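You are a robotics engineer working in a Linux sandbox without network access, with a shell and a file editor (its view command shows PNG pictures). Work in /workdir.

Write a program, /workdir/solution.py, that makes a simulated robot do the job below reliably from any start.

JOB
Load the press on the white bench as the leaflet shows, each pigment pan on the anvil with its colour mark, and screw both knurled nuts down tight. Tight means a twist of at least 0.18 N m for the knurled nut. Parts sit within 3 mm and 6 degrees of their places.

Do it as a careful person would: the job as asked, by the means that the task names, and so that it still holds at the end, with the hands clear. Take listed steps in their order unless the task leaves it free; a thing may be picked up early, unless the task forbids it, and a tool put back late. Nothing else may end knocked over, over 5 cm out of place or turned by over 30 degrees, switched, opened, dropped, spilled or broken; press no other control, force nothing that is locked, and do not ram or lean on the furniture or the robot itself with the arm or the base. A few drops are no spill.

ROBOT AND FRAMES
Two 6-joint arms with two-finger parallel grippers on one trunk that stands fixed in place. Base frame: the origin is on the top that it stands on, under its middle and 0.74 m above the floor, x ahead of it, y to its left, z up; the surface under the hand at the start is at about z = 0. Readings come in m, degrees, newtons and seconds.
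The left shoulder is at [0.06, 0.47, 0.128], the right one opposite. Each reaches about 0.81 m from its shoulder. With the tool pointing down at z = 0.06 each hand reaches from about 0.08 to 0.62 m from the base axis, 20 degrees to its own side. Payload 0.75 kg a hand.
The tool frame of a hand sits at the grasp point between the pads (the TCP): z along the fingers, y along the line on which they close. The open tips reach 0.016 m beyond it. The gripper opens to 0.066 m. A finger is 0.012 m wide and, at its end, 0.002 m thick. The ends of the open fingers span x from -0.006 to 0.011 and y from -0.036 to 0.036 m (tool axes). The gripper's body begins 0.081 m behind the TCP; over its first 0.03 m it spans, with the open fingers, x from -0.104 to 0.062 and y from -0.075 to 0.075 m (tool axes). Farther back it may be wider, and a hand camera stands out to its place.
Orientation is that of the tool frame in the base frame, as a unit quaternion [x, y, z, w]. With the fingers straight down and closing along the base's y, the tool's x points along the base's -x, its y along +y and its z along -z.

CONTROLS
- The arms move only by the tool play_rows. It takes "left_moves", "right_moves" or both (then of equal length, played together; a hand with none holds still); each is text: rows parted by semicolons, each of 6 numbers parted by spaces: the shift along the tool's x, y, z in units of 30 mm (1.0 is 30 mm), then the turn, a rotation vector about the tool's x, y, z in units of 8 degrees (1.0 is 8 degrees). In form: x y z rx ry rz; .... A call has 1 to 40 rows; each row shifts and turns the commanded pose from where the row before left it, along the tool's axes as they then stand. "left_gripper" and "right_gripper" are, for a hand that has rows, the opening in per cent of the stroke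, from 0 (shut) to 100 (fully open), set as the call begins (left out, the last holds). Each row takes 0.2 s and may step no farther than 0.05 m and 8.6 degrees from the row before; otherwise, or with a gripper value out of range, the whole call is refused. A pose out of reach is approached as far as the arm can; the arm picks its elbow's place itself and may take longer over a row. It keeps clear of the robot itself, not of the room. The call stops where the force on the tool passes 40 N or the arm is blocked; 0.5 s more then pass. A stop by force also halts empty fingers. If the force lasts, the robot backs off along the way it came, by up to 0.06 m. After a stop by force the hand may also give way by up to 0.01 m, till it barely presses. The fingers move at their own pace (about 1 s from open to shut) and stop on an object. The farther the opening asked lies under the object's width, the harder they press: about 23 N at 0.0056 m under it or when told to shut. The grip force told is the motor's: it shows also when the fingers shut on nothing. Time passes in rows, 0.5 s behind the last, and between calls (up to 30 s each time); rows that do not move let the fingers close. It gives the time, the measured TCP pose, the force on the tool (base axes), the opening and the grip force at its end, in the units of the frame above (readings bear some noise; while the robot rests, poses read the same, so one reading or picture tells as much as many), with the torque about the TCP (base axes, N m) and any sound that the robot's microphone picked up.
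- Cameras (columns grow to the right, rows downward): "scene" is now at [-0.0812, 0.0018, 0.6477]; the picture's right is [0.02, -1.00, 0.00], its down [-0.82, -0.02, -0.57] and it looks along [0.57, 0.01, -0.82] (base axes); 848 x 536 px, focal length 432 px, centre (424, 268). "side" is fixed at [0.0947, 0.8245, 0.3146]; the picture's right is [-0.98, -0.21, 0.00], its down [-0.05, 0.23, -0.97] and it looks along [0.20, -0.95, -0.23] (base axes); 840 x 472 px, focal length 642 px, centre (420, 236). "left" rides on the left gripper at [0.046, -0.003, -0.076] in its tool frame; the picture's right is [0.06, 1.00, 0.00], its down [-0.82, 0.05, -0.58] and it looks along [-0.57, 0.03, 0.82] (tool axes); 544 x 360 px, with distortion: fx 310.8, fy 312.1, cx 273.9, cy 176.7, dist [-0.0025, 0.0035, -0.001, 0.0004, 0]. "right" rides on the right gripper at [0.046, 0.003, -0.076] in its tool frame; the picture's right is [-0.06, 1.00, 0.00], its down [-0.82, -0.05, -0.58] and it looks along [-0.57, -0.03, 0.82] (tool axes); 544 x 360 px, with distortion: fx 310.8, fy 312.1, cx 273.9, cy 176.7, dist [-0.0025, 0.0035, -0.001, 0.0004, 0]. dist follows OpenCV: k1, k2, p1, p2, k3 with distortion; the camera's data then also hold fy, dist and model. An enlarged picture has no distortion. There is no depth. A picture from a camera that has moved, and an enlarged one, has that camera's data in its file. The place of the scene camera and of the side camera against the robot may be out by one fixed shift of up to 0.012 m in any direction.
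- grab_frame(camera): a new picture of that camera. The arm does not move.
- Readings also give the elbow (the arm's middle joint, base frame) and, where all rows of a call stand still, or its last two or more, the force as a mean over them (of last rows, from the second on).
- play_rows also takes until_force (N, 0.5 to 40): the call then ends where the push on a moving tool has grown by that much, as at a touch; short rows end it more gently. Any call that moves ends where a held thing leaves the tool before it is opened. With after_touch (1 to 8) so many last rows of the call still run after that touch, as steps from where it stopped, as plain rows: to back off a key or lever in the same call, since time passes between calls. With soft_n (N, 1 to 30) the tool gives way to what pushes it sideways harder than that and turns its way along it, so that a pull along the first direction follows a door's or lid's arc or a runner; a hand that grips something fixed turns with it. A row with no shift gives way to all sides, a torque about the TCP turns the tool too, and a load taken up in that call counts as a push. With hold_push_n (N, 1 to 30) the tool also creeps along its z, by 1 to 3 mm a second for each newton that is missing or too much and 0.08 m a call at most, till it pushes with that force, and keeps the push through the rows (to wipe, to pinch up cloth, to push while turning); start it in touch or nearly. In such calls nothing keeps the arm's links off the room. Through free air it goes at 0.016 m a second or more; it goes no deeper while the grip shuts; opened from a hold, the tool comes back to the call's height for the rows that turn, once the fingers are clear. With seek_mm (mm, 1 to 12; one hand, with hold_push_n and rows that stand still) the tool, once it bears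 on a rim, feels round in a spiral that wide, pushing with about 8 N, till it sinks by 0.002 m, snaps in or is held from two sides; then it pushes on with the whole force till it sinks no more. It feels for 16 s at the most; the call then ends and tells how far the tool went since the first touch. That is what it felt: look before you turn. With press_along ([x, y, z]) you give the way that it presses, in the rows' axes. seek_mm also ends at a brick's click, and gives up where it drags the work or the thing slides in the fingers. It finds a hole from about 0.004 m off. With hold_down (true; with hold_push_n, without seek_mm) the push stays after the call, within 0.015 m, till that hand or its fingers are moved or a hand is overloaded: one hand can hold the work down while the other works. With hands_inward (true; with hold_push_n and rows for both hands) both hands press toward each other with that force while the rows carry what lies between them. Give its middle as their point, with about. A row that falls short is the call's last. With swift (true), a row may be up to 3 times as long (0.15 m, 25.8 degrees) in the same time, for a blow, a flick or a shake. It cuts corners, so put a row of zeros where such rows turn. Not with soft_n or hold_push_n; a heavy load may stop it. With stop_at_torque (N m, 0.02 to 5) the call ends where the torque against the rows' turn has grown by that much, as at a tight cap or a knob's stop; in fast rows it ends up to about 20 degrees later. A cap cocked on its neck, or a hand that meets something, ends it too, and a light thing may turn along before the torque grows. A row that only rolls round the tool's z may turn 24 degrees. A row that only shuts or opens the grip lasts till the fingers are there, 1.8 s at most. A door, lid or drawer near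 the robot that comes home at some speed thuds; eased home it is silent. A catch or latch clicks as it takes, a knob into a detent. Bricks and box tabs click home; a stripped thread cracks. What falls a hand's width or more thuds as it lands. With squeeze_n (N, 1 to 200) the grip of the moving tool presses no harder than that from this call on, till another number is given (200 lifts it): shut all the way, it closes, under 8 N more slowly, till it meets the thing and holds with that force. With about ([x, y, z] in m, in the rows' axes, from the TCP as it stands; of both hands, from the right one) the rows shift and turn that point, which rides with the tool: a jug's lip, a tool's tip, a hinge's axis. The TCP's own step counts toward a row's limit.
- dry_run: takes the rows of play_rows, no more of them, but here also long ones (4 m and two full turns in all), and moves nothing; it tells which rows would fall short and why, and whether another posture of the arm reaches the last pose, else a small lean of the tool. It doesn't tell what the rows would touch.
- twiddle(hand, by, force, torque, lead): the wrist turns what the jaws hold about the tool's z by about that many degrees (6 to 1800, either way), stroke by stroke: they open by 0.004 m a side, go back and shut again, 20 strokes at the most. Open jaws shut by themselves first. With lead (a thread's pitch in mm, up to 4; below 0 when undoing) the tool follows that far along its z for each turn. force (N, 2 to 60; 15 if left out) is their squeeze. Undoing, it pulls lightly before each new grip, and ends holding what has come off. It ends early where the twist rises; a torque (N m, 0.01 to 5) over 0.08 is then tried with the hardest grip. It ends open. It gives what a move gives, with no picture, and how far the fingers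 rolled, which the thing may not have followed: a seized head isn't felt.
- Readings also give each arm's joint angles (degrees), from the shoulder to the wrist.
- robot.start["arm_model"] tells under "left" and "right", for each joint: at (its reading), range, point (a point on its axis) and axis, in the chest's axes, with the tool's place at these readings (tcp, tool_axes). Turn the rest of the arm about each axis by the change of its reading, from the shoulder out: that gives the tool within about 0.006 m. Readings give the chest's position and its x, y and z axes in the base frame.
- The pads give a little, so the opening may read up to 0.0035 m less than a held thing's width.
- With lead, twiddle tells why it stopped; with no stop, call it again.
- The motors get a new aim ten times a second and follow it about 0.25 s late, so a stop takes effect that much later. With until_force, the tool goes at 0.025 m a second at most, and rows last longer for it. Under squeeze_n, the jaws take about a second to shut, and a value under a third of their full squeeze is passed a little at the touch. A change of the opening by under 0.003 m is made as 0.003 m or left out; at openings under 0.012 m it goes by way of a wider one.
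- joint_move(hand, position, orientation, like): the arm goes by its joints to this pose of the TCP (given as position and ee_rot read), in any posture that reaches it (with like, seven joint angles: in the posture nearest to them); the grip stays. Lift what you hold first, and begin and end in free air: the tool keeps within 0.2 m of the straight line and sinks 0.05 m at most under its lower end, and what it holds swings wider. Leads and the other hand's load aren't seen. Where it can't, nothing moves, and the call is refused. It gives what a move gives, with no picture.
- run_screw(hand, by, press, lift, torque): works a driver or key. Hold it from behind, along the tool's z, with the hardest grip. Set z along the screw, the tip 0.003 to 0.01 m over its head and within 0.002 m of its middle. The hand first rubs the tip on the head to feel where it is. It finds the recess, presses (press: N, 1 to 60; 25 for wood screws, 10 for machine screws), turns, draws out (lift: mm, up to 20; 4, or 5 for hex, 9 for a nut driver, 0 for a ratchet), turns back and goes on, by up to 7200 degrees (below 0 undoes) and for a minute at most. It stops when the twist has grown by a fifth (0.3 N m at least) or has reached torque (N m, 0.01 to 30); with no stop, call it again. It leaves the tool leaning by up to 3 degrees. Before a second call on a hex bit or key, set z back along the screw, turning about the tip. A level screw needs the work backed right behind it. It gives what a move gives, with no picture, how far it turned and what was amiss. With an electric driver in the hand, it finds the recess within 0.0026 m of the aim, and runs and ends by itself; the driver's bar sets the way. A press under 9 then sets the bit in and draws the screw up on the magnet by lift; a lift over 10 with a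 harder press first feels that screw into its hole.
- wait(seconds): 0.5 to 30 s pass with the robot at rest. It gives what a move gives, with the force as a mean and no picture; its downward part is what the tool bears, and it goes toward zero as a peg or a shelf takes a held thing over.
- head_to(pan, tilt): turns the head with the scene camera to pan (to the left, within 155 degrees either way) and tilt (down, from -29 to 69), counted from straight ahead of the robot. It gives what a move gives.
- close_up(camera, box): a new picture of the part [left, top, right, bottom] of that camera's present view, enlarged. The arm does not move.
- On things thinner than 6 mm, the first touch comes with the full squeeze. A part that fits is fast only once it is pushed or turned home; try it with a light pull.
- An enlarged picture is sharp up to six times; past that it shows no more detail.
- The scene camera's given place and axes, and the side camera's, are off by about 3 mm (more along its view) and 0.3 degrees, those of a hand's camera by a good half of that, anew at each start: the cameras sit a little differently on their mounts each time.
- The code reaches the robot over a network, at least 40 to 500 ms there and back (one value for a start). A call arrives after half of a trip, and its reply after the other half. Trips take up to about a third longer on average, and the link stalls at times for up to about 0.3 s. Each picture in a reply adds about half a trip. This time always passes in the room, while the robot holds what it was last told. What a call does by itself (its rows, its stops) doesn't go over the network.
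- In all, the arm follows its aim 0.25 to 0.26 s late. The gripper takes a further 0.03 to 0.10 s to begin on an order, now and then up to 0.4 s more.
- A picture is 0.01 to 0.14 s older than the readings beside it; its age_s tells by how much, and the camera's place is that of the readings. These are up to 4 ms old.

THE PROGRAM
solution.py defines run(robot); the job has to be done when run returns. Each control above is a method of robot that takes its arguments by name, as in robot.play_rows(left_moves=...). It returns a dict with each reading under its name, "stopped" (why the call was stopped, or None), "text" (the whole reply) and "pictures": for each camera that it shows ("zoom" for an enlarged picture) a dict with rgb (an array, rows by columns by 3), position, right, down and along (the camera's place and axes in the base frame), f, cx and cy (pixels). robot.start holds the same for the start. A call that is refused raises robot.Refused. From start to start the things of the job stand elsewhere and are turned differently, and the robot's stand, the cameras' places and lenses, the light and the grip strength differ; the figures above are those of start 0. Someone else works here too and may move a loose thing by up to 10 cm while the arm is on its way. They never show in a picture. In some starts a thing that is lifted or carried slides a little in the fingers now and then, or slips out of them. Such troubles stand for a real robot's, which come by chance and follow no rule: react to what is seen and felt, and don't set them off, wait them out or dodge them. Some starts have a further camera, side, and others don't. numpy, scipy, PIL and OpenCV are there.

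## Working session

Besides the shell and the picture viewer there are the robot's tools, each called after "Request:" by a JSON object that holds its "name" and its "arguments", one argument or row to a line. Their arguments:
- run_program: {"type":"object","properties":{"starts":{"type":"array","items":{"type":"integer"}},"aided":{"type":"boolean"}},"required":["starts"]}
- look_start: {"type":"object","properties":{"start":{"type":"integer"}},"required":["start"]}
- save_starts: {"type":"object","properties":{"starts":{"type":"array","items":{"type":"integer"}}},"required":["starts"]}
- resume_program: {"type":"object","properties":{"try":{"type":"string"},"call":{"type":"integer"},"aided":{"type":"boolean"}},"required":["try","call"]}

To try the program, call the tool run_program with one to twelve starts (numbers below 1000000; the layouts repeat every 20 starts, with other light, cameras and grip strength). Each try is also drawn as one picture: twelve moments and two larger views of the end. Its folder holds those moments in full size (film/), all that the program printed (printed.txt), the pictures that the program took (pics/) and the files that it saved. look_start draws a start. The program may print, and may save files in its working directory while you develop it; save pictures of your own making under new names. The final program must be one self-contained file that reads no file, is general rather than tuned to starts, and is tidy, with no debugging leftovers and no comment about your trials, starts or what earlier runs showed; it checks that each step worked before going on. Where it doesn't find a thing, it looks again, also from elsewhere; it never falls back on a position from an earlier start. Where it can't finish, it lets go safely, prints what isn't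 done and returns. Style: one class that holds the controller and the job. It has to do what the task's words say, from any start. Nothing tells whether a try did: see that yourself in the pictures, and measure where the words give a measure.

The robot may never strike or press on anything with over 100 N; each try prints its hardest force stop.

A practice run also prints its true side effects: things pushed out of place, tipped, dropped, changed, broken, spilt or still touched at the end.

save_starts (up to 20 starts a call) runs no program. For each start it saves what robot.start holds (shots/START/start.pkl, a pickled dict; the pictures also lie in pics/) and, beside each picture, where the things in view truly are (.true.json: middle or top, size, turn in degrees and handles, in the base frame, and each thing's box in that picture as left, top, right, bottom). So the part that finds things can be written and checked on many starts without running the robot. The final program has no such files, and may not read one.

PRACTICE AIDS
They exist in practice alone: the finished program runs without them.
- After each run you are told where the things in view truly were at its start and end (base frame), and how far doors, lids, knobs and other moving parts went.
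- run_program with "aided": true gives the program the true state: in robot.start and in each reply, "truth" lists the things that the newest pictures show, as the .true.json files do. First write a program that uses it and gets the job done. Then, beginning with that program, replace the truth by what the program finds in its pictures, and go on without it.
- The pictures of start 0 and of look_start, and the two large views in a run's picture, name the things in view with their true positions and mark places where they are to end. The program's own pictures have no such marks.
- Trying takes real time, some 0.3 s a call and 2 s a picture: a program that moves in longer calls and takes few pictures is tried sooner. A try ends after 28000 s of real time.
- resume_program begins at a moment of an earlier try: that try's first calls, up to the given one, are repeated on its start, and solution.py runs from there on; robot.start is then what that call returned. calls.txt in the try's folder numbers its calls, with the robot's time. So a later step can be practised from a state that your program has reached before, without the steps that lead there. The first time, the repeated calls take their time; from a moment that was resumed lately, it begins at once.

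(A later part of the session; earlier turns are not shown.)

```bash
        return rigid(Rotation.from_quat(reply[name + "_ee_rot"]).as_matrix(), np.array(reply[name + "_position"]) * 1000)

    def note(self, reply):
        for arm in self.arms:
            self.follow(arm, self.reading(reply, arm.name))
            arm.opening = reply[arm.name + "_grip_width"] * 1000
        return reply

    @staticmethod
    def as_read(arm, pose):
        """What the arm would read with its hand truly at that pose."""
        return rigid(arm.reading[:3, :3] @ arm.pose[:3, :3].T @ pose[:3, :3],
                     pose[:3, 3] + arm.reading[:3, 3] - arm.pose[:3, 3])

    def play(self, arm, commands, opening=None, **options):
        """Plays commanded poses as rows; tells whether all of them ran."""
        poses = [arm.command]
        for command in commands:
            poses += straight(poses[-1], command, 45)
        rows = [step_of(inv(a) @ b) / np.repeat([30, np.radians(8)], 3) for a, b in zip(poses, poses[1:])]
        if opening is not None:
            options[arm.name + "_gripper"] = float(np.clip(100 * opening / FULL_OPENING, 0, 100))
        arm.parked = False
        for first in range(0, len(rows), 40):
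            options[arm.name + "_moves"] = ";".join(" ".join(f"{v:.5f}" for v in row) for row in rows[first:first + 40])
            reply = self.note(self.robot.play_rows(**options))
            if reply["stopped"] or any("out of reach" in key for key in reply):
                arm.command = arm.reading
                return False
        arm.command = poses[-1]
        return True

    def move(self, arm, poses, opening=None, **options):
        """Takes the hand through true poses."""
        commands = [moved(within_reach(arm.links, self.as_read(arm, pose), LEAST_BEND), arm.bias) for pose in poses]
        return self.play(arm, commands + commands[-1:], opening, **options)

    def set_grip(self, arm, opening):
        self.play(arm, [arm.command] * 3, opening)

    def comfortable(self, arm, pose):
        read = self.as_read(arm, pose)
        return shifted(pose, (within_reach(arm.links, read, EASY_BEND - 3) - read)[:3, 3])

    def route(self, arm, goal):
        """Up, across and down, high enough to clear the press where it lies near the way."""
        start, floor = arm.pose, 70.0
        hang = TIP_Z + (arm.held.part.grip + 3 if arm.held else 0)
        if self.press is None:
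            floor = 150.0
        else:
            way = np.linspace(start[:3, 3], goal[:3, 3], 30) * (1, 1, 0)
            nearest = distance_to(apply(inv(self.press.pose), way), self.press.body.solids).min()
            if nearest < (125 if arm.held and not arm.held.body.round else 90):
                floor = POST_TOP + (40 if ("bar", 0.0) in self.done else 28)
        level = max(start[2, 3], goal[2, 3], floor + hang)
        first, last = raised(start, level - start[2, 3]), raised(goal, level - goal[2, 3])
        stride = 22 if arm.held else 35
        poses = (straight(start, first, 15) + [first] + swung(arm.links, first, last, stride) + [last]
                 + straight(last, goal, 15))
        return [self.comfortable(arm, pose) for pose in poses]

    def travel(self, arm, goal, opening=None):
        for _ in range(4):
            arm.bias[2] = max(arm.bias[2], 0)
            arrived = self.move(arm, self.route(arm, goal), opening)
            self.check_hold(arm)
            if arrived:
                return
        raise Setback(f"the {arm.name} arm is stopped on its way")

    def park(self, arm):
        if not arm.parked:
            side = np.sign(arm.links.shoulder[1])
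            self.travel(arm, standing(260, 390 * side, 225, -0.38 * side) @ holding(0, 0))
            arm.parked = True

    @staticmethod
    def miss(arm, goal):
        """What the finger ends lack to their goal, as a twist."""
        tip = rigid(None, (TIP_MIDDLE, 0, TIP_Z))
        return twist_between(arm.pose @ tip, goal @ tip)

    def correct(self, arm, goal, gains):
        arm.bias += gains * twist_between(arm.pose, goal)
        arm.bias = np.clip(arm.bias, *np.outer((-1, 1), (15, 15, 15, 0.08, 0.08, 0.08)))

    def settle(self, arm, goal, sideways, upward, yaw=2.0, tries=10):
        """Brings the hand to a pose, always from above, so that the joints' friction acts alike each time."""
        for attempt in range(tries):
            height = max(arm.pose[2, 3] - goal[2, 3], 12.0)
            heights = [height] * 2 + list(np.arange(12, height - 6, 12)[::-1]) + [8, 5, 2.5, 1, 0]
            self.move(arm, [raised(goal, h) for h in heights])
            self.check_hold(arm)
            miss = self.miss(arm, goal)
            worst = max(norm(miss[:2]) / sideways, abs(miss[2]) / upward,
                        np.degrees(norm(miss[3:5])) / 1.2, np.degrees(abs(miss[5])) / yaw)
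            if worst < 1 + 0.15 * max(0, attempt - 4):
                return
            self.correct(arm, goal, 0.9 if attempt < 2 else 0.6)
        if worst > 2.5:
            raise Setback(f"the {arm.name} hand does not come to its place")

    def lower(self, arm, goal, stride=3.0):
        """Goes down to a pose in short steps until it is there or held up; gives the height that is left."""
        level = height = -self.miss(arm, goal)[2]
        while height > 0.4 and height - level < (2.5 if height < 1.5 else 6):
            self.correct(arm, raised(goal, height), 0.4 * np.array([1, 1, 0, 1, 1, 1]))
            step = min(stride, max(height, 1.0))
            level -= step
            if not self.move(arm, [raised(goal, level + step / 2), raised(goal, level)]):
                return -self.miss(arm, goal)[2]
            height = -self.miss(arm, goal)[2]
        return height

    def rise(self, arm, height, opening=None):
        top = raised(arm.pose, height)
        self.move(arm, [self.comfortable(arm, pose) for pose in straight(arm.pose, top, 8)], opening)

    # ------------------------------------------------------------ looking

    def enlarged(self, name, wide, camera, points):
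        """A close-up of the part of the present view that holds these points."""
        pixels = project(wide, apply(inv(self.where(camera)), points))
        low, high = np.clip(pixels.min(0), 0, wide.size - 40), np.clip(pixels.max(0), 40, wide.size)
        box = [int(v) for v in np.r_[low, np.maximum(high, low + 40)]]
        return make_view(self.robot.close_up(camera=name, box=box)["pictures"]["zoom"])

    def photograph(self, arm, points=None):
        """A picture from the hand; the arm's error may have changed since the last by how far it has gone."""
        if points is None:
            view = arm.wide = make_view(self.robot.grab_frame(camera=arm.name)["pictures"][arm.name])
        else:
            view = self.enlarged(arm.name, arm.wide, arm.camera, points)
        gone = twist_between(arm.looked, arm.reading)
        way, turn = norm(gone[:3]), np.degrees(norm(gone[3:]))
        shift, tilt = min(0.12 + 0.015 * way + 0.03 * turn, 5), min(0.04 + 0.004 * way + 0.012 * turn, 1.5)
        self.loosen(arm, spread(shift, shift, tilt, tilt))
        arm.looked = arm.reading
        return view

    def hand_view(self, arm, points=None):
        view = self.photograph(arm, points)
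        mask_fingers(view, inv(arm.camera.pose), arm.opening)
        return view

    def find_fingers(self, arm):
        """Finds how the camera sits on the hand."""
        for _ in range(3):
            if self.observe(arm.camera, self.photograph(arm), arm, fingers_shape(arm.opening)):
                return
            self.rise(arm, 25)
        raise Setback(f"the {arm.name} camera does not show its fingers")

    def look(self, arm, thing, close=False):
        """Measures a thing, what the hand holds and the things around from the hand's camera."""
        points = None
        if close:
            reach = thing.body.radius + 7
            points = apply(self.where(thing), [(x, y, z) for x in (-reach, reach) for y in (-reach, reach)
                                               for z in (0, thing.body.height)])
        view = self.hand_view(arm, points)
        if arm.held:
            self.measure_held(arm, view)
        if not self.sees(arm.camera, view, thing):
            self.loosen(thing, spread(6, 2, 0, 3))
            if not self.sees(arm.camera, view, thing):
                raise Lost(thing)
        eye = self.where(arm.camera)[:3, 3]
        for other in sorted(self.things, key=lambda t: norm(self.where(t)[:3, 3] - eye))[:9]:
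            if other is not thing and other is not arm.held and not close:
                self.sees(arm.camera, view, other)
        return view

    def measure_held(self, arm, view):
        for shift, turn in ((0.5, 1.0), (3, 8)):
            self.loosen(arm.held, np.diag(np.r_[shift, 0.05, shift, np.radians([0.2, turn, 0.1])] ** 2))
            if self.sees(arm.camera, view, arm.held):
                return
        raise Setback(f"the {arm.held.part.name} cannot be made out in the fingers")

    def check_hold(self, arm):
        thing = arm.held
        if thing and not thing.part.width - 4.5 < arm.opening < thing.part.width + 2.5:
            self.let_go(arm)
            raise Lost(thing)

    def sightings(self, camera, view, kind):
        """Everything in a picture that looks like a part of this kind, as its score, pose and colour."""
        body, expected, eye = SHAPES[kind], PARTS[kind], self.where(camera)
        ray = eye[:3, :3] @ np.r_[(view.size / 2 - view.centre) / view.focal, 1]
        middle = eye[:3, 3] - ray * eye[2, 3] / ray[2]
        turns = (0,) if body.round else np.radians(np.arange(0, 360 if kind == "press" else 180, 2.5))
        white = np.percentile(view.rgb.reshape(-1, 3), 85, axis=0)
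        found = []
        for _, pose in search(view, body, inv(eye) @ standing(middle[0], middle[1], expected.foot), 290, turns,
                              7 if body.round else 2):
            for _ in range(2):
                match = refine(view, body, pose, pose, spread(3, 5, 1, 3))
                pose = match.pose
            colour, mottle = colour_at(view, pose, expected.face)
            whole = match.seen / shown(body, body.edges, pose, ())[:, 10].sum()
            if match.score > 0.45 and whole > 0.7 and expected.shade in shades(colour / white, mottle):
                ray = (eye @ pose)[:3, 3] - eye[:3, 3]
                place = eye[:3, 3] + ray * (expected.foot - eye[2, 3]) / ray[2]
                found.append(Record(score=match.score * min(whole, 1), pose=standing(*place, yaw_of(eye @ pose)),
                                    colour=colour / white, view=view, camera=camera))
        return found

    def viewpoints(self):
        """Sets of pictures of the bench: first from the head, then from each hand."""
        for arm in self.arms:
            self.park(arm)
        for pan, tilt in ((0, 58), (8, 63)):
            self.note(self.robot.head_to(pan=pan, tilt=tilt))
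            wide = make_view(self.robot.grab_frame(camera="scene")["pictures"]["scene"])
            self.follow(self.head, wide.pose)
            self.bench = Record(view=wide, eye=self.head.pose)
            yield [(self.head, self.enlarged("scene", wide, self.head, [(x, y, 10) for x in (90, 520) for y in ys]))
                   for ys in SURVEY_STRIPS]
        for arm in self.arms:
            side = np.sign(arm.links.shoulder[1])
            for x, y in ((230, 330), (230, 150), (120, 230), (200, 20)):
                self.travel(arm, standing(x, y * side, 190, -0.3 * side) @ holding(0, -10), FULL_OPENING)
                yield [(arm.camera, self.hand_view(arm))]
            self.park(arm)

    def is_taken(self, kind, pose):
        """Whether a known thing already stands there."""
        points = apply(pose, [(0, 0, 0)] if SHAPES[kind].round else [(x, 0, 0) for x in (-70, 0, 70)])
        for thing in self.things:
            local = apply(inv(self.where(thing)), points)
            local[:, 2] = thing.body.solids[0].low + 1
            if distance_to(local, thing.body.solids).max() < 3:
                return True
        return False

    def survey(self):
        """Finds the press and all parts that are not known."""
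        for pictures in self.viewpoints():
            for kind in PARTS:
                if self.lacking(kind):
                    found = [each for camera, view in pictures for each in self.sightings(camera, view, kind)]
                    for each in sorted(found, key=lambda s: -s.score):
                        if self.lacking(kind) and not self.is_taken(kind, each.pose):
                            self.adopt(kind, each)
            if not any(self.lacking(kind) for kind in PARTS):
                return
        raise Setback("not found: " + ", ".join(PARTS[kind].name for kind in PARTS if self.lacking(kind)))

    def lacking(self, kind):
        return max(1, sum(step[0] == kind for step in STEPS)) > sum(thing.kind == kind for thing in self.things)

    def adopt(self, kind, sighting):
        on_bench = kind == "press"
        thing = self.new_frame(sighting.pose, None, spread(10, 0.2 if on_bench else 1.5, 0.1 if on_bench else 0.4, 3),
                               kind=kind, body=SHAPES[kind], part=PARTS[kind], hue=hue_of(sighting.colour), slot=None)
        self.things.append(thing)
        self.sees(sighting.camera, sighting.view, thing)
        if kind == "press":
            for other in self.things:
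                if other.slot is not None:
                    other.parent = thing
            self.press, view = thing, sighting.view
            white = np.percentile(view.rgb.reshape(-1, 3), 85, axis=0)
            pose = inv(self.where(sighting.camera)) @ thing.pose
            for x in ANVILS:
                points = [(x + dx, MARK_Y + dy, BASE_TOP) for dx in range(-10, 11, 4) for dy in (-2, 0, 2)]
                self.marks.setdefault(x, hue_of(colour_at(view, pose, points)[0] / white))

    def forget(self, thing):
        self.things = [other for other in self.things if other is not thing]

    # ------------------------------------------------------------ planning

    def clearance(self, tool, opening, ignored):
        points = apply(tool, hand_points(round(opening)))
        lowest, best = points[:, 2].min(), 40.0
        for body, pose in [(t.body, self.where(t)) for t in self.things if t is not ignored] + [(TRUNK, np.eye(4))]:
            solids = [s for s in body.solids if s.high + pose[2, 3] > lowest + 0.5]
            if solids and norm(pose[:2, 3] - tool[:2, 3]) < body.radius + 190:
                near = points[points[:, 2] < pose[2, 3] + body.height + best]
                best = min(best, distance_to(apply(inv(pose), near), solids).min())
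        return best

    def awkwardness(self, arm, tool, thing):
        """What speaks against holding a thing with the tool there."""
        read = self.as_read(arm, tool)
        bend, pitch, roll = posture(arm.links, read)
        _, high_pitch, high_roll = posture(arm.links, within_reach(arm.links, raised(read, 150 - read[2, 3]), EASY_BEND))
        if (bend < LEAST_BEND + 3 or bend > 155 or pitch < 20 or max(pitch, high_pitch) > 122
                or max(abs(roll), abs(high_roll), abs(np.degrees(swivel(arm.links, tool)))) > 163):
            return np.inf
        opening = thing.part.width + SPARE_OPENING
        gap = min(self.clearance(self.comfortable(arm, raised(tool, h)) if h else tool, opening, thing)
                  for h in ((0, 35, 70) if bend < 50 else (0,)))
        return (max(0, 56 - bend) / 14) ** 2 + (abs(roll) / 220) ** 2 + (8 / gap) ** 2 if gap > 1.5 else np.inf

    def stance(self, arm, thing, place, grip):
        """The best of the poses in which the thing can be held at a place, as its cost and the thing's pose."""
        turns = np.arange(0, 2 * np.pi, np.pi / (12 if thing.body.round else 1))
        poses = [place @ standing(yaw=turn) for turn in turns]
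        return min(((self.awkwardness(arm, pose @ grip, thing), pose) for pose in poses), key=lambda item: item[0])

    def carry_plan(self, thing, source, target, arms):
        """The best way for one hand to take a thing from one place to another."""
        best = Record(cost=np.inf)
        for lean in (0, 8, -8, 16, -16, 24, -24):
            for arm in arms:
                cost, grip = (lean / 14) ** 2 + 0.2 * (lean < 0), holding(thing.part.grip, lean)
                if cost < best.cost:
                    cost += self.stance(arm, thing, target, grip)[0]
                if cost < best.cost:
                    more, pose = self.stance(arm, thing, source, grip)
                    if cost + more < best.cost:
                        best = Record(cost=cost + more, arm=arm, grip=grip, turn=yaw_of(inv(source) @ pose))
        return best

    def is_bare(self, points):
        """Whether the bench's own top shows at all of these points."""
        view = self.bench.view
        white = np.percentile(view.rgb.reshape(-1, 3), 75, axis=0)
        rgb = lookup(view.rgb, project(view, apply(inv(self.bench.eye), points))[None])[0] / white
        return bool((rgb.min(1) > 0.4).all() and (rgb.max(1) < 1.22 * rgb.min(1)).all())

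    def resting_places(self, thing):
        """Free places on the bench where one hand can leave a thing for the other, the roomiest first."""
        half = (thing.body.radius + 12, thing.part.width / 2 + 20)
        outline_ = np.array([(x, y, 0) for x in np.linspace(-half[0], half[0], 15)
                             for y in np.linspace(-half[1], half[1], 5)])
        found = []
        for x in range(130, 300, 20):
            for y in range(-100, 101, 25):
                for yaw in (0,) if thing.body.round else np.radians((0, 45, 90, 135)):
                    place = standing(x, y, 0, yaw)
                    points = apply(place, outline_)
                    room = min(distance_to(apply(inv(self.where(t)), points + (0, 0, 12)), t.body.solids).min()
                               for t in self.things if t is not thing)
                    room = min(room, norm(points, axis=1).min() - 65)
                    if room > 10 and self.is_bare(points):
                        found.append((min(room, 50) - 0.15 * (x + abs(y)), place))
        return [place for _, place in sorted(found, key=lambda item: -item[0])[:4]]

    def plan(self, thing, slot):
        """The next carry of a thing: to its place on the press, or to where the other hand takes it over."""
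        source, target = self.where(thing), self.slot_pose(thing, slot, thing.part.release)
        best = self.carry_plan(thing, source, target, self.arms)
        best.rest = None
        lowest = best.cost - (0.5 if thing.kind == "nut" else 3.5)
        for place in self.resting_places(thing) if lowest > 0.8 else ():
            first = self.carry_plan(thing, source, place, self.arms)
            if first.cost < lowest:
                second = self.carry_plan(thing, place, target, self.arms)
                if first.cost + second.cost < lowest:
                    best, best.rest, lowest = first, place, first.cost + second.cost - 0.3
        if best.cost == np.inf:
            raise Setback(f"no hand can bring the {thing.part.name} to its place")
        return best

    def slot_pose(self, thing, slot, height):
        return self.press.pose @ standing(slot, 0, height)

    # ------------------------------------------------------------ handling

    def pick(self, arm, thing, grip, turn):
        self.attach_turned(thing, turn)
        opening = thing.part.width + SPARE_OPENING
        self.travel(arm, raised(self.where(thing) @ grip, 50 + thing.body.height - thing.part.grip), opening)
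        self.loosen(thing, spread(2, 0.3, 0.1, 1))
        self.look(arm, thing)
        above = thing.body.height - thing.part.grip + 7 if thing.kind != "plunger" else 12
        self.settle(arm, raised(self.where(thing) @ grip, above), 1.5, 2.0)
        self.look(arm, thing, close=thing.body.round)
        self.settle(arm, self.where(thing) @ grip, 0.8, 0.5 if thing.part.grip < 4 else 1.2)
        self.set_grip(arm, 0)
        pose = inv(arm.pose) @ self.where(thing)
        pose[1, 3] = 0
        self.attach(thing, arm, pose, spread(0.6, 0.6, 1.0, 1.5))
        arm.held, thing.slot = thing, None
        self.check_hold(arm)
        self.rise(arm, 35)
        self.check_hold(arm)

    def attach_turned(self, thing, turn):
        thing.pose = thing.pose @ standing(yaw=turn)

    def let_go(self, arm, opening=None):
        thing, arm.held = arm.held, None
        self.attach(thing, None, self.where(thing), spread(1.5, 1.5, 2, 2))
        if opening:
            self.set_grip(arm, opening)

    def hold_at(self, arm, place):
        """The tool's pose that puts the held thing at a place."""
        return place @ inv(arm.held.pose)

    def put_on_bench(self, arm, place):
        thing = arm.held
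        cost, place = self.stance(arm, thing, place, inv(thing.pose))
        if cost == np.inf:
            raise Setback(f"the {thing.part.name} cannot be put down")
        self.travel(arm, raised(self.hold_at(arm, place), 45))
        view = self.hand_view(arm)
        self.measure_held(arm, view)
        for other in self.things:
            if other is not thing:
                self.sees(arm.camera, view, other)
        self.settle(arm, raised(self.hold_at(arm, place), 14), 3, 2)
        self.lower(arm, raised(self.hold_at(arm, place), -12), 2.5)
        self.let_go(arm, thing.part.width + SPARE_OPENING)
        self.attach(thing, None, standing(*self.where(thing)[:2, 3], 0, yaw_of(thing.pose)), spread(3, 0.3, 0.2, 2))
        self.rise(arm, 45)
        self.look(arm, thing)

    def put_on_press(self, arm, slot):
        thing = arm.held
        cost, place = self.stance(arm, thing, self.slot_pose(thing, slot, thing.part.release), inv(thing.pose))
        if cost == np.inf:
            raise Setback(f"the {thing.part.name} cannot be held at its place")
        turn = yaw_of(inv(self.press.pose) @ place)

        def goal(height, back=0.0, side=0.0):
            return self.hold_at(arm, self.press.pose @ standing(slot, 0, height, turn) @ standing(back, side))

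        entry, yaw = thing.part.entry, 2.0 if thing.body.round else 0.25
        if thing.body.round:
            self.travel(arm, goal(POST_TOP + 26, 14 * (entry > 50)))
            self.look(arm, self.press)
            if entry < 50:
                self.settle(arm, self.comfortable(arm, goal(entry + 32)), 3, 3)
                self.look(arm, self.press)
        else:
            self.travel(arm, goal(POST_TOP + 24, 0, 32))
            self.look(arm, self.press)
            for side in (32, -32):
                self.settle(arm, goal(POST_TOP + 7, 0, side), 3, 2)
                self.look(arm, self.press)
        self.settle(arm, goal(entry + 4), 1.0, 1.2, 2 * yaw)
        if thing.body.round:
            self.look(arm, self.press)
        self.settle(arm, goal(entry + 2.5), thing.part.slack, 1.2, yaw)
        left = self.lower(arm, goal(thing.part.release), 2.5 if thing.body.round else 3.5)
        return left

    def release(self, arm, slot):
        thing = arm.held
        turn = yaw_of(inv(self.press.pose) @ self.where(thing))
        self.let_go(arm, thing.part.width + SPARE_OPENING)
        self.attach(thing, self.press, standing(slot, 0, thing.part.seat, turn), spread(1.5, 1.5, 3, 1))
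        thing.slot = slot
        self.rise(arm, 30)
        self.look(arm, self.press)

    def is_seated(self, thing):
        offset = thing.pose[:3, 3] - (thing.slot, 0, thing.part.seat)
        return norm(offset[:2]) < 1.9 and abs(offset[2]) < 2.2 and tilt_of(thing.pose) < 4.5

    def choose(self, kind, slot):
        loose = [thing for thing in self.things if thing.kind == kind and (kind, thing.slot) not in self.done]
        if kind != "pan":
            return min(loose, key=lambda thing: norm(self.where(thing)[:2, 3] - self.press.pose[:2, 3]))
        slots = [slot] + [x for x in ANVILS if x != slot and (kind, x) not in self.done]
        return min(permutations(loose), key=lambda pans: sum(wrapped(pan.hue - self.marks[x]) ** 2
                                                             for pan, x in zip(pans, slots)))[0]

    def install(self, kind, slot):
        for _ in range(6):
            try:
                thing = self.choose(kind, slot)
                plan = self.plan(thing, slot)
                arm = plan.arm
                for other in self.arms:
                    if other is not arm:
                        self.park(other)
                self.pick(arm, thing, plan.grip, plan.turn)
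                if plan.rest is not None:
                    self.put_on_bench(arm, plan.rest)
                    continue
                self.put_on_press(arm, slot)
                if kind == "nut":
                    return self.screw(arm, slot)
                self.release(arm, slot)
                if self.is_seated(thing):
                    return
            except Lost as loss:
                self.forget(loss.thing)
                self.survey()
        raise Setback(f"the {PARTS[kind].name} does not sit")

    def screw(self, arm, slot):
        raise Setback("nut")

    def work(self):
        try:
            for arm in self.arms:
                self.park(arm)
                self.find_fingers(arm)
            self.survey()
            for step in STEPS:
                self.install(*step)
                self.done.append(step)
        except Setback as setback:
            print("Not finished:", setback)
E
cat >> p3_vision.py <<'E'


def hue_of(colour):
    r, g, b = colour
    return np.arctan2(np.sqrt(3) * (g - b), 2 * r - g - b)


def shades(colour, mottle):
    """The descriptions that suit a colour, which is given as a share of the bench's white."""
    strong, plain = colour.max() > 1.45 * colour.min() + 0.04, mottle < 0.33
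    suits = {"tinted": strong and plain, "brass": strong and not plain and colour[2] < 0.5 * colour[1],
             "light": not strong and plain and colour.mean() > 0.3, "dark": not strong and colour.mean() < 0.36}
    return [name for name in suits if suits[name]]
E
cat > p9_run.py <<'E'


def run(robot):
    PressLoader(robot).work()
E
cat > debug.py <<'E'


import time, pickle, traceback, os
np.set_printoptions(precision=1, suppress=True, linewidth=200)
LOG = open('log.txt', 'w')
def dg(s): return np.r_[s[:3], np.degrees(s[3:])]
class Counting:
    def __init__(s, r): s.r = r; s.n = 0; s.t = 0; s.start = r.start; s.Refused = r.Refused
    def __getattr__(s, k):
        def f(**a):
            s.n += 1; x = getattr(s.r, k)(**a); s.t = x.get('time_s', s.t); s.last = x
            extra = [q for q in x if not any(w in q for w in ('_position', '_ee_rot', '_force', '_torque', '_grip_width', '_joint', '_elbow', 'chest', 'head pan', 'joints allow', 'time_s', 'text', 'pictures', 'stopped', 'taken', 'truth'))]
            if x.get('stopped') or extra: L('!!', k, x.get('stopped'), {q: x[q] for q in extra})
            return x
        return f
def L(*a): print('%d/%.0f' % (R.n, R.t), *a, file=LOG, flush=True)
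_fit = fit
def fit(*a):
    global LASTFIT
    LASTFIT = _fit(*a); return LASTFIT
class Debug(PressLoader):
    pic = None
    def flush(s):
        if s.pic is not None: cv2.imwrite('o%04d.jpg' % s.pic[0], s.pic[2][..., ::-1]); s.pic = None
    def observe(s, camera, view, frame, body, covers=(), least=0.4):
        guess, _, cov = s.relation(camera, frame)
        ok = super().observe(camera, view, frame, body, covers, least); f = LASTFIT
        if s.pic is None or s.pic[1] is not view:
            s.flush(); im = np.clip((view.rgb / 255) ** 0.75 * 255, 0, 255).astype(np.uint8); s.pic = (R.n, view, cv2.resize(im, None, fx=1.5, fy=1.5, interpolation=cv2.INTER_CUBIC))
        for u in (traced(view, body, f.pose, covers).pixels + .5) * 1.5 - .5:
            cv2.circle(s.pic[2], (int(u[0] * 16), int(u[1] * 16)), 13, (0, 255, 255) if ok else (255, 0, 0), -1, cv2.LINE_AA, 4)
        if f.seen >= 10: L('   see', getattr(frame, 'kind', 'fingers'), 'ok' if ok else 'NO', '%.2f/%d' % (f.score, f.seen), dg(step_of(inv(guess) @ f.pose)), 'sd', dg(np.sqrt(np.diag(cov))), 'post', dg(np.sqrt(np.diag(inv(inv(cov) + f.information)))).round(2).tolist())
        return ok
    def move(s, arm, poses, opening=None, **o):
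        r = super().move(arm, poses, opening, **o)
        L('      mv', len(poses), 'z%.1f' % poses[-1][2, 3], 'miss', dg(s.miss(arm, poses[-1])), 'bias', dg(arm.bias), 'F', np.array(R.last[arm.name + '_force']), 'w%.1f' % arm.opening, 'post', posture(arm.links, arm.reading).round())
        return r
    def look(s, arm, thing, close=False):
        L('  look', thing.kind, close)
        v = super().look(arm, thing, close); L('  err', dg(twist_between(arm.reading, arm.pose)), 'held', None if not arm.held else dg(step_of(arm.held.pose @ holding(arm.held.part.grip, 0)))); return v
    def plan(s, thing, slot):
        t = time.time(); p = super().plan(thing, slot)
        L('PLAN', thing.kind, slot, p.arm.name, 'cost %.1f' % p.cost, 'lean %.0f' % np.degrees(np.arcsin(p.grip[0, 2])), 'rest', None if p.rest is None else p.rest[:2, 3], '%.1fs' % (time.time() - t)); return p
    def is_seated(s, thing):
        r = super().is_seated(thing); L('SEATED', thing.kind, r, thing.pose[:3, 3] - (thing.slot, 0, thing.part.seat), 'tilt %.1f' % tilt_of(thing.pose)); return r
    def survey(s):
        L('SURVEY')
        try: super().survey()
        finally: L('found', [(t.kind, s.where(t)[:3, 3].round().astype(int).tolist()) for t in s.things], 'head', dg(twist_between(s.head.reading, s.head.pose)))
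    def install(s, kind, slot):
        s.flush(); L('STEP', kind, slot)
        pickle.dump({k: v for k, v in s.__dict__.items() if k != 'robot'}, open('state%04d.pkl' % R.n, 'wb')) if kind in SAVE else None
        return super().install(kind, slot)
SAVE = ('plate', 'nut')
def wrap(name):
    def f(s, *a, **k):
        L(' ' + name, *[x for x in a if isinstance(x, (int, float, str))])
        try: r = getattr(PressLoader, name)(s, *a, **k)
        except Setback as e: L(' ' + name, 'RAISED', e); raise
        if isinstance(r, (int, float)): L(' ' + name, '-> %.1f' % r)
        return r
    setattr(Debug, name, f)
for _n in WRAP if 'WRAP' in globals() else 'pick put_on_bench put_on_press release settle lower screw travel set_grip'.split(): wrap(_n)
def run(robot):
    global R
    R = Counting(robot); d = Debug(R)
    try: d.work()
    finally: d.flush(); L('END')
E
cat > build.sh <<'E'
#!/bin/sh
# build.sh final | debug [extra.py]
cd /workdir/dev
if [ "$1" = final ]; then cat p[0-9]_*.py > ../solution.py; else cat p[0-9]_*.py debug.py $2 > ../solution.py; fi
python3 -m py_compile ../solution.py && rm -rf ../__pycache__
E
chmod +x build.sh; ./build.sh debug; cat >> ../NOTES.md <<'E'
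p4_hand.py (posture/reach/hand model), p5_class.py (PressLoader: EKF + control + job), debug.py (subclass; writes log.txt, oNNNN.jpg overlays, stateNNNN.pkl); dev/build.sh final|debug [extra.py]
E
cat > offline.py <<'E'
from dv import *
class Fake:
    Refused=RuntimeError
    def __init__(s,n):
        s.start=pickle.load(open(f'../shots/{n}/start.pkl','rb')); s.z=sorted(glob.glob(f'../runs/008_start{n}/pics/00?_zoom.png')); s.w=sorted(glob.glob(f'../runs/008_start{n}/pics/00?_scene.png'))[-1]; s.k=0
    def head_to(s,**k): return s.start
    def grab_frame(s,camera): return {'pictures':{camera:load(s.w[:-4]) if camera=='scene' else s.start['pictures'][camera]}}
    def close_up(s,**k): s.k+=1; return {'pictures':{'zoom':load(s.z[(s.k-1)%3][:-4])}}
if __name__=='__main__':
  for n in map(int,sys.argv[1:]):
    d=PressLoader(Fake(n))
    for a in d.arms: a.parked=True; m=a.camera.pose; d.find_fingers(a); print('mount',dg(twist_between(m,a.camera.pose)))
    t=time.time(); d.survey(); print(n,'%.1fs'%(time.time()-t),[(t.kind,d.where(t)[:3,3].round().astype(int).tolist()) for t in d.things],dg(twist_between(d.head.reading,d.head.pose)))
    for kind,slot in STEPS:
        th=d.choose(kind,slot); t=time.time(); p=d.plan(th,slot); o='%s %d: %s %.1f lean %.0f'%(kind,slot,p.arm.name,p.cost,np.degrees(np.arcsin(p.grip[0,2])))
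        if p.rest is not None:
            th.pose=p.rest; o+=' rest %s'%p.rest[:2,3]; p=d.plan(th,slot); o+=' %s %.1f lean %.0f %s'%(p.arm.name,p.cost,np.degrees(np.arcsin(p.grip[0,2])),p.rest)
        print('  ',o,'%.1fs'%(time.time()-t))
        d.attach(th,d.press,standing(slot,0,th.part.seat),spread(1,1,1,1)); th.slot=slot; d.done.append((kind,slot))
E
python3 offline.py 16 8
```

```text
Traceback (most recent call last):
  File "/workdir/dev/offline.py", line 12, in <module>
    for a in d.arms: a.parked=True; m=a.camera.pose; d.find_fingers(a); print('mount',dg(twist_between(m,a.camera.pose)))
                                                     ~~~~~~~~~~~~~~^^^
  File "<string>", line 850, in find_fingers
  File "<string>", line 676, in observe
  File "<string>", line 443, in fit
  File "<string>", line 427, in search
ValueError: operands could not be broadcast together with shapes (13,13) (0,13) (13,13) 
```

```bash
cd /workdir; ls -la dev; wc -l dev/p*.py dev/debug.py; cat dev/build.sh
```

```text
total 176
drwxr-xr-x 2 agent agent  4096 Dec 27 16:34 .
drwxr-xr-x 7 agent agent  4096 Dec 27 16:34 ..
-rw-r--r-- 1 agent agent  1147 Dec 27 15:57 an1.py
-rw-r--r-- 1 agent agent   738 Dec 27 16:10 an2.py
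-rw-r--r-- 1 agent agent   807 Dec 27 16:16 an3.py
-rw-r--r-- 1 agent agent   618 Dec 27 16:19 an4.py
-rw-r--r-- 1 agent agent   824 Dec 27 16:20 an5.py
-rw-r--r-- 1 agent agent  1631 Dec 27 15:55 base.py
-rwxr-xr-x 1 agent agent   238 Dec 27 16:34 build.sh
-rw-r--r-- 1 agent agent  4268 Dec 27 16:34 debug.py
-rw-r--r-- 1 agent agent  1208 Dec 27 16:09 dv.py
-rw-r--r-- 1 agent agent  1311 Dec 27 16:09 e1.py
-rw-r--r-- 1 agent agent   881 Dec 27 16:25 e2.py
-rw-r--r-- 1 agent agent  1347 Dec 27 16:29 e3.py
-rw-r--r-- 1 agent agent   766 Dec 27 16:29 e4.py
-rw-r--r-- 1 agent agent  2879 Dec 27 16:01 g1.py
-rw-r--r-- 1 agent agent  3671 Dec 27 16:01 g2.py
-rw-r--r-- 1 agent agent  3174 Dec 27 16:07 g3.py
-rw-r--r-- 1 agent agent  1028 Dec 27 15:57 kin.py
-rw-r--r-- 1 agent agent   607 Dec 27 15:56 mont.py
-rw-r--r-- 1 agent agent  1479 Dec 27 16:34 offline.py
-rw-r--r-- 1 agent agent  2099 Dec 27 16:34 p1_geom.py
-rw-r--r-- 1 agent agent  8622 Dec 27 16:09 p2_shapes.py
-rw-r--r-- 1 agent agent 11439 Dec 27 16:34 p3_vision.py
-rw-r--r-- 1 agent agent  4202 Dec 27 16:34 p4_hand.py
-rw-r--r-- 1 agent agent 32374 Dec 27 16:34 p5_class.py
-rw-r--r-- 1 agent agent    48 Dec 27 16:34 p9_run.py
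-rw-r--r-- 1 agent agent  1142 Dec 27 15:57 plot.py
-rw-r--r-- 1 agent agent   335 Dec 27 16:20 truth.py
-rw-r--r-- 1 agent agent  6076 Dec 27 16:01 vis0.py
   83 dev/p1_geom.py
  178 dev/p2_shapes.py
  207 dev/p3_vision.py
   87 dev/p4_hand.py
  648 dev/p5_class.py
    4 dev/p9_run.py
   16 dev/plot.py
   68 dev/debug.py
 1291 total
#!/bin/sh
# build.sh final | debug [extra.py]
cd /workdir/dev
if [ "$1" = final ]; then cat p[0-9]_*.py > ../solution.py; else cat p[0-9]_*.py debug.py $2 > ../solution.py; fi
python3 -m py_compile ../solution.py && rm -rf ../__pycache__
```

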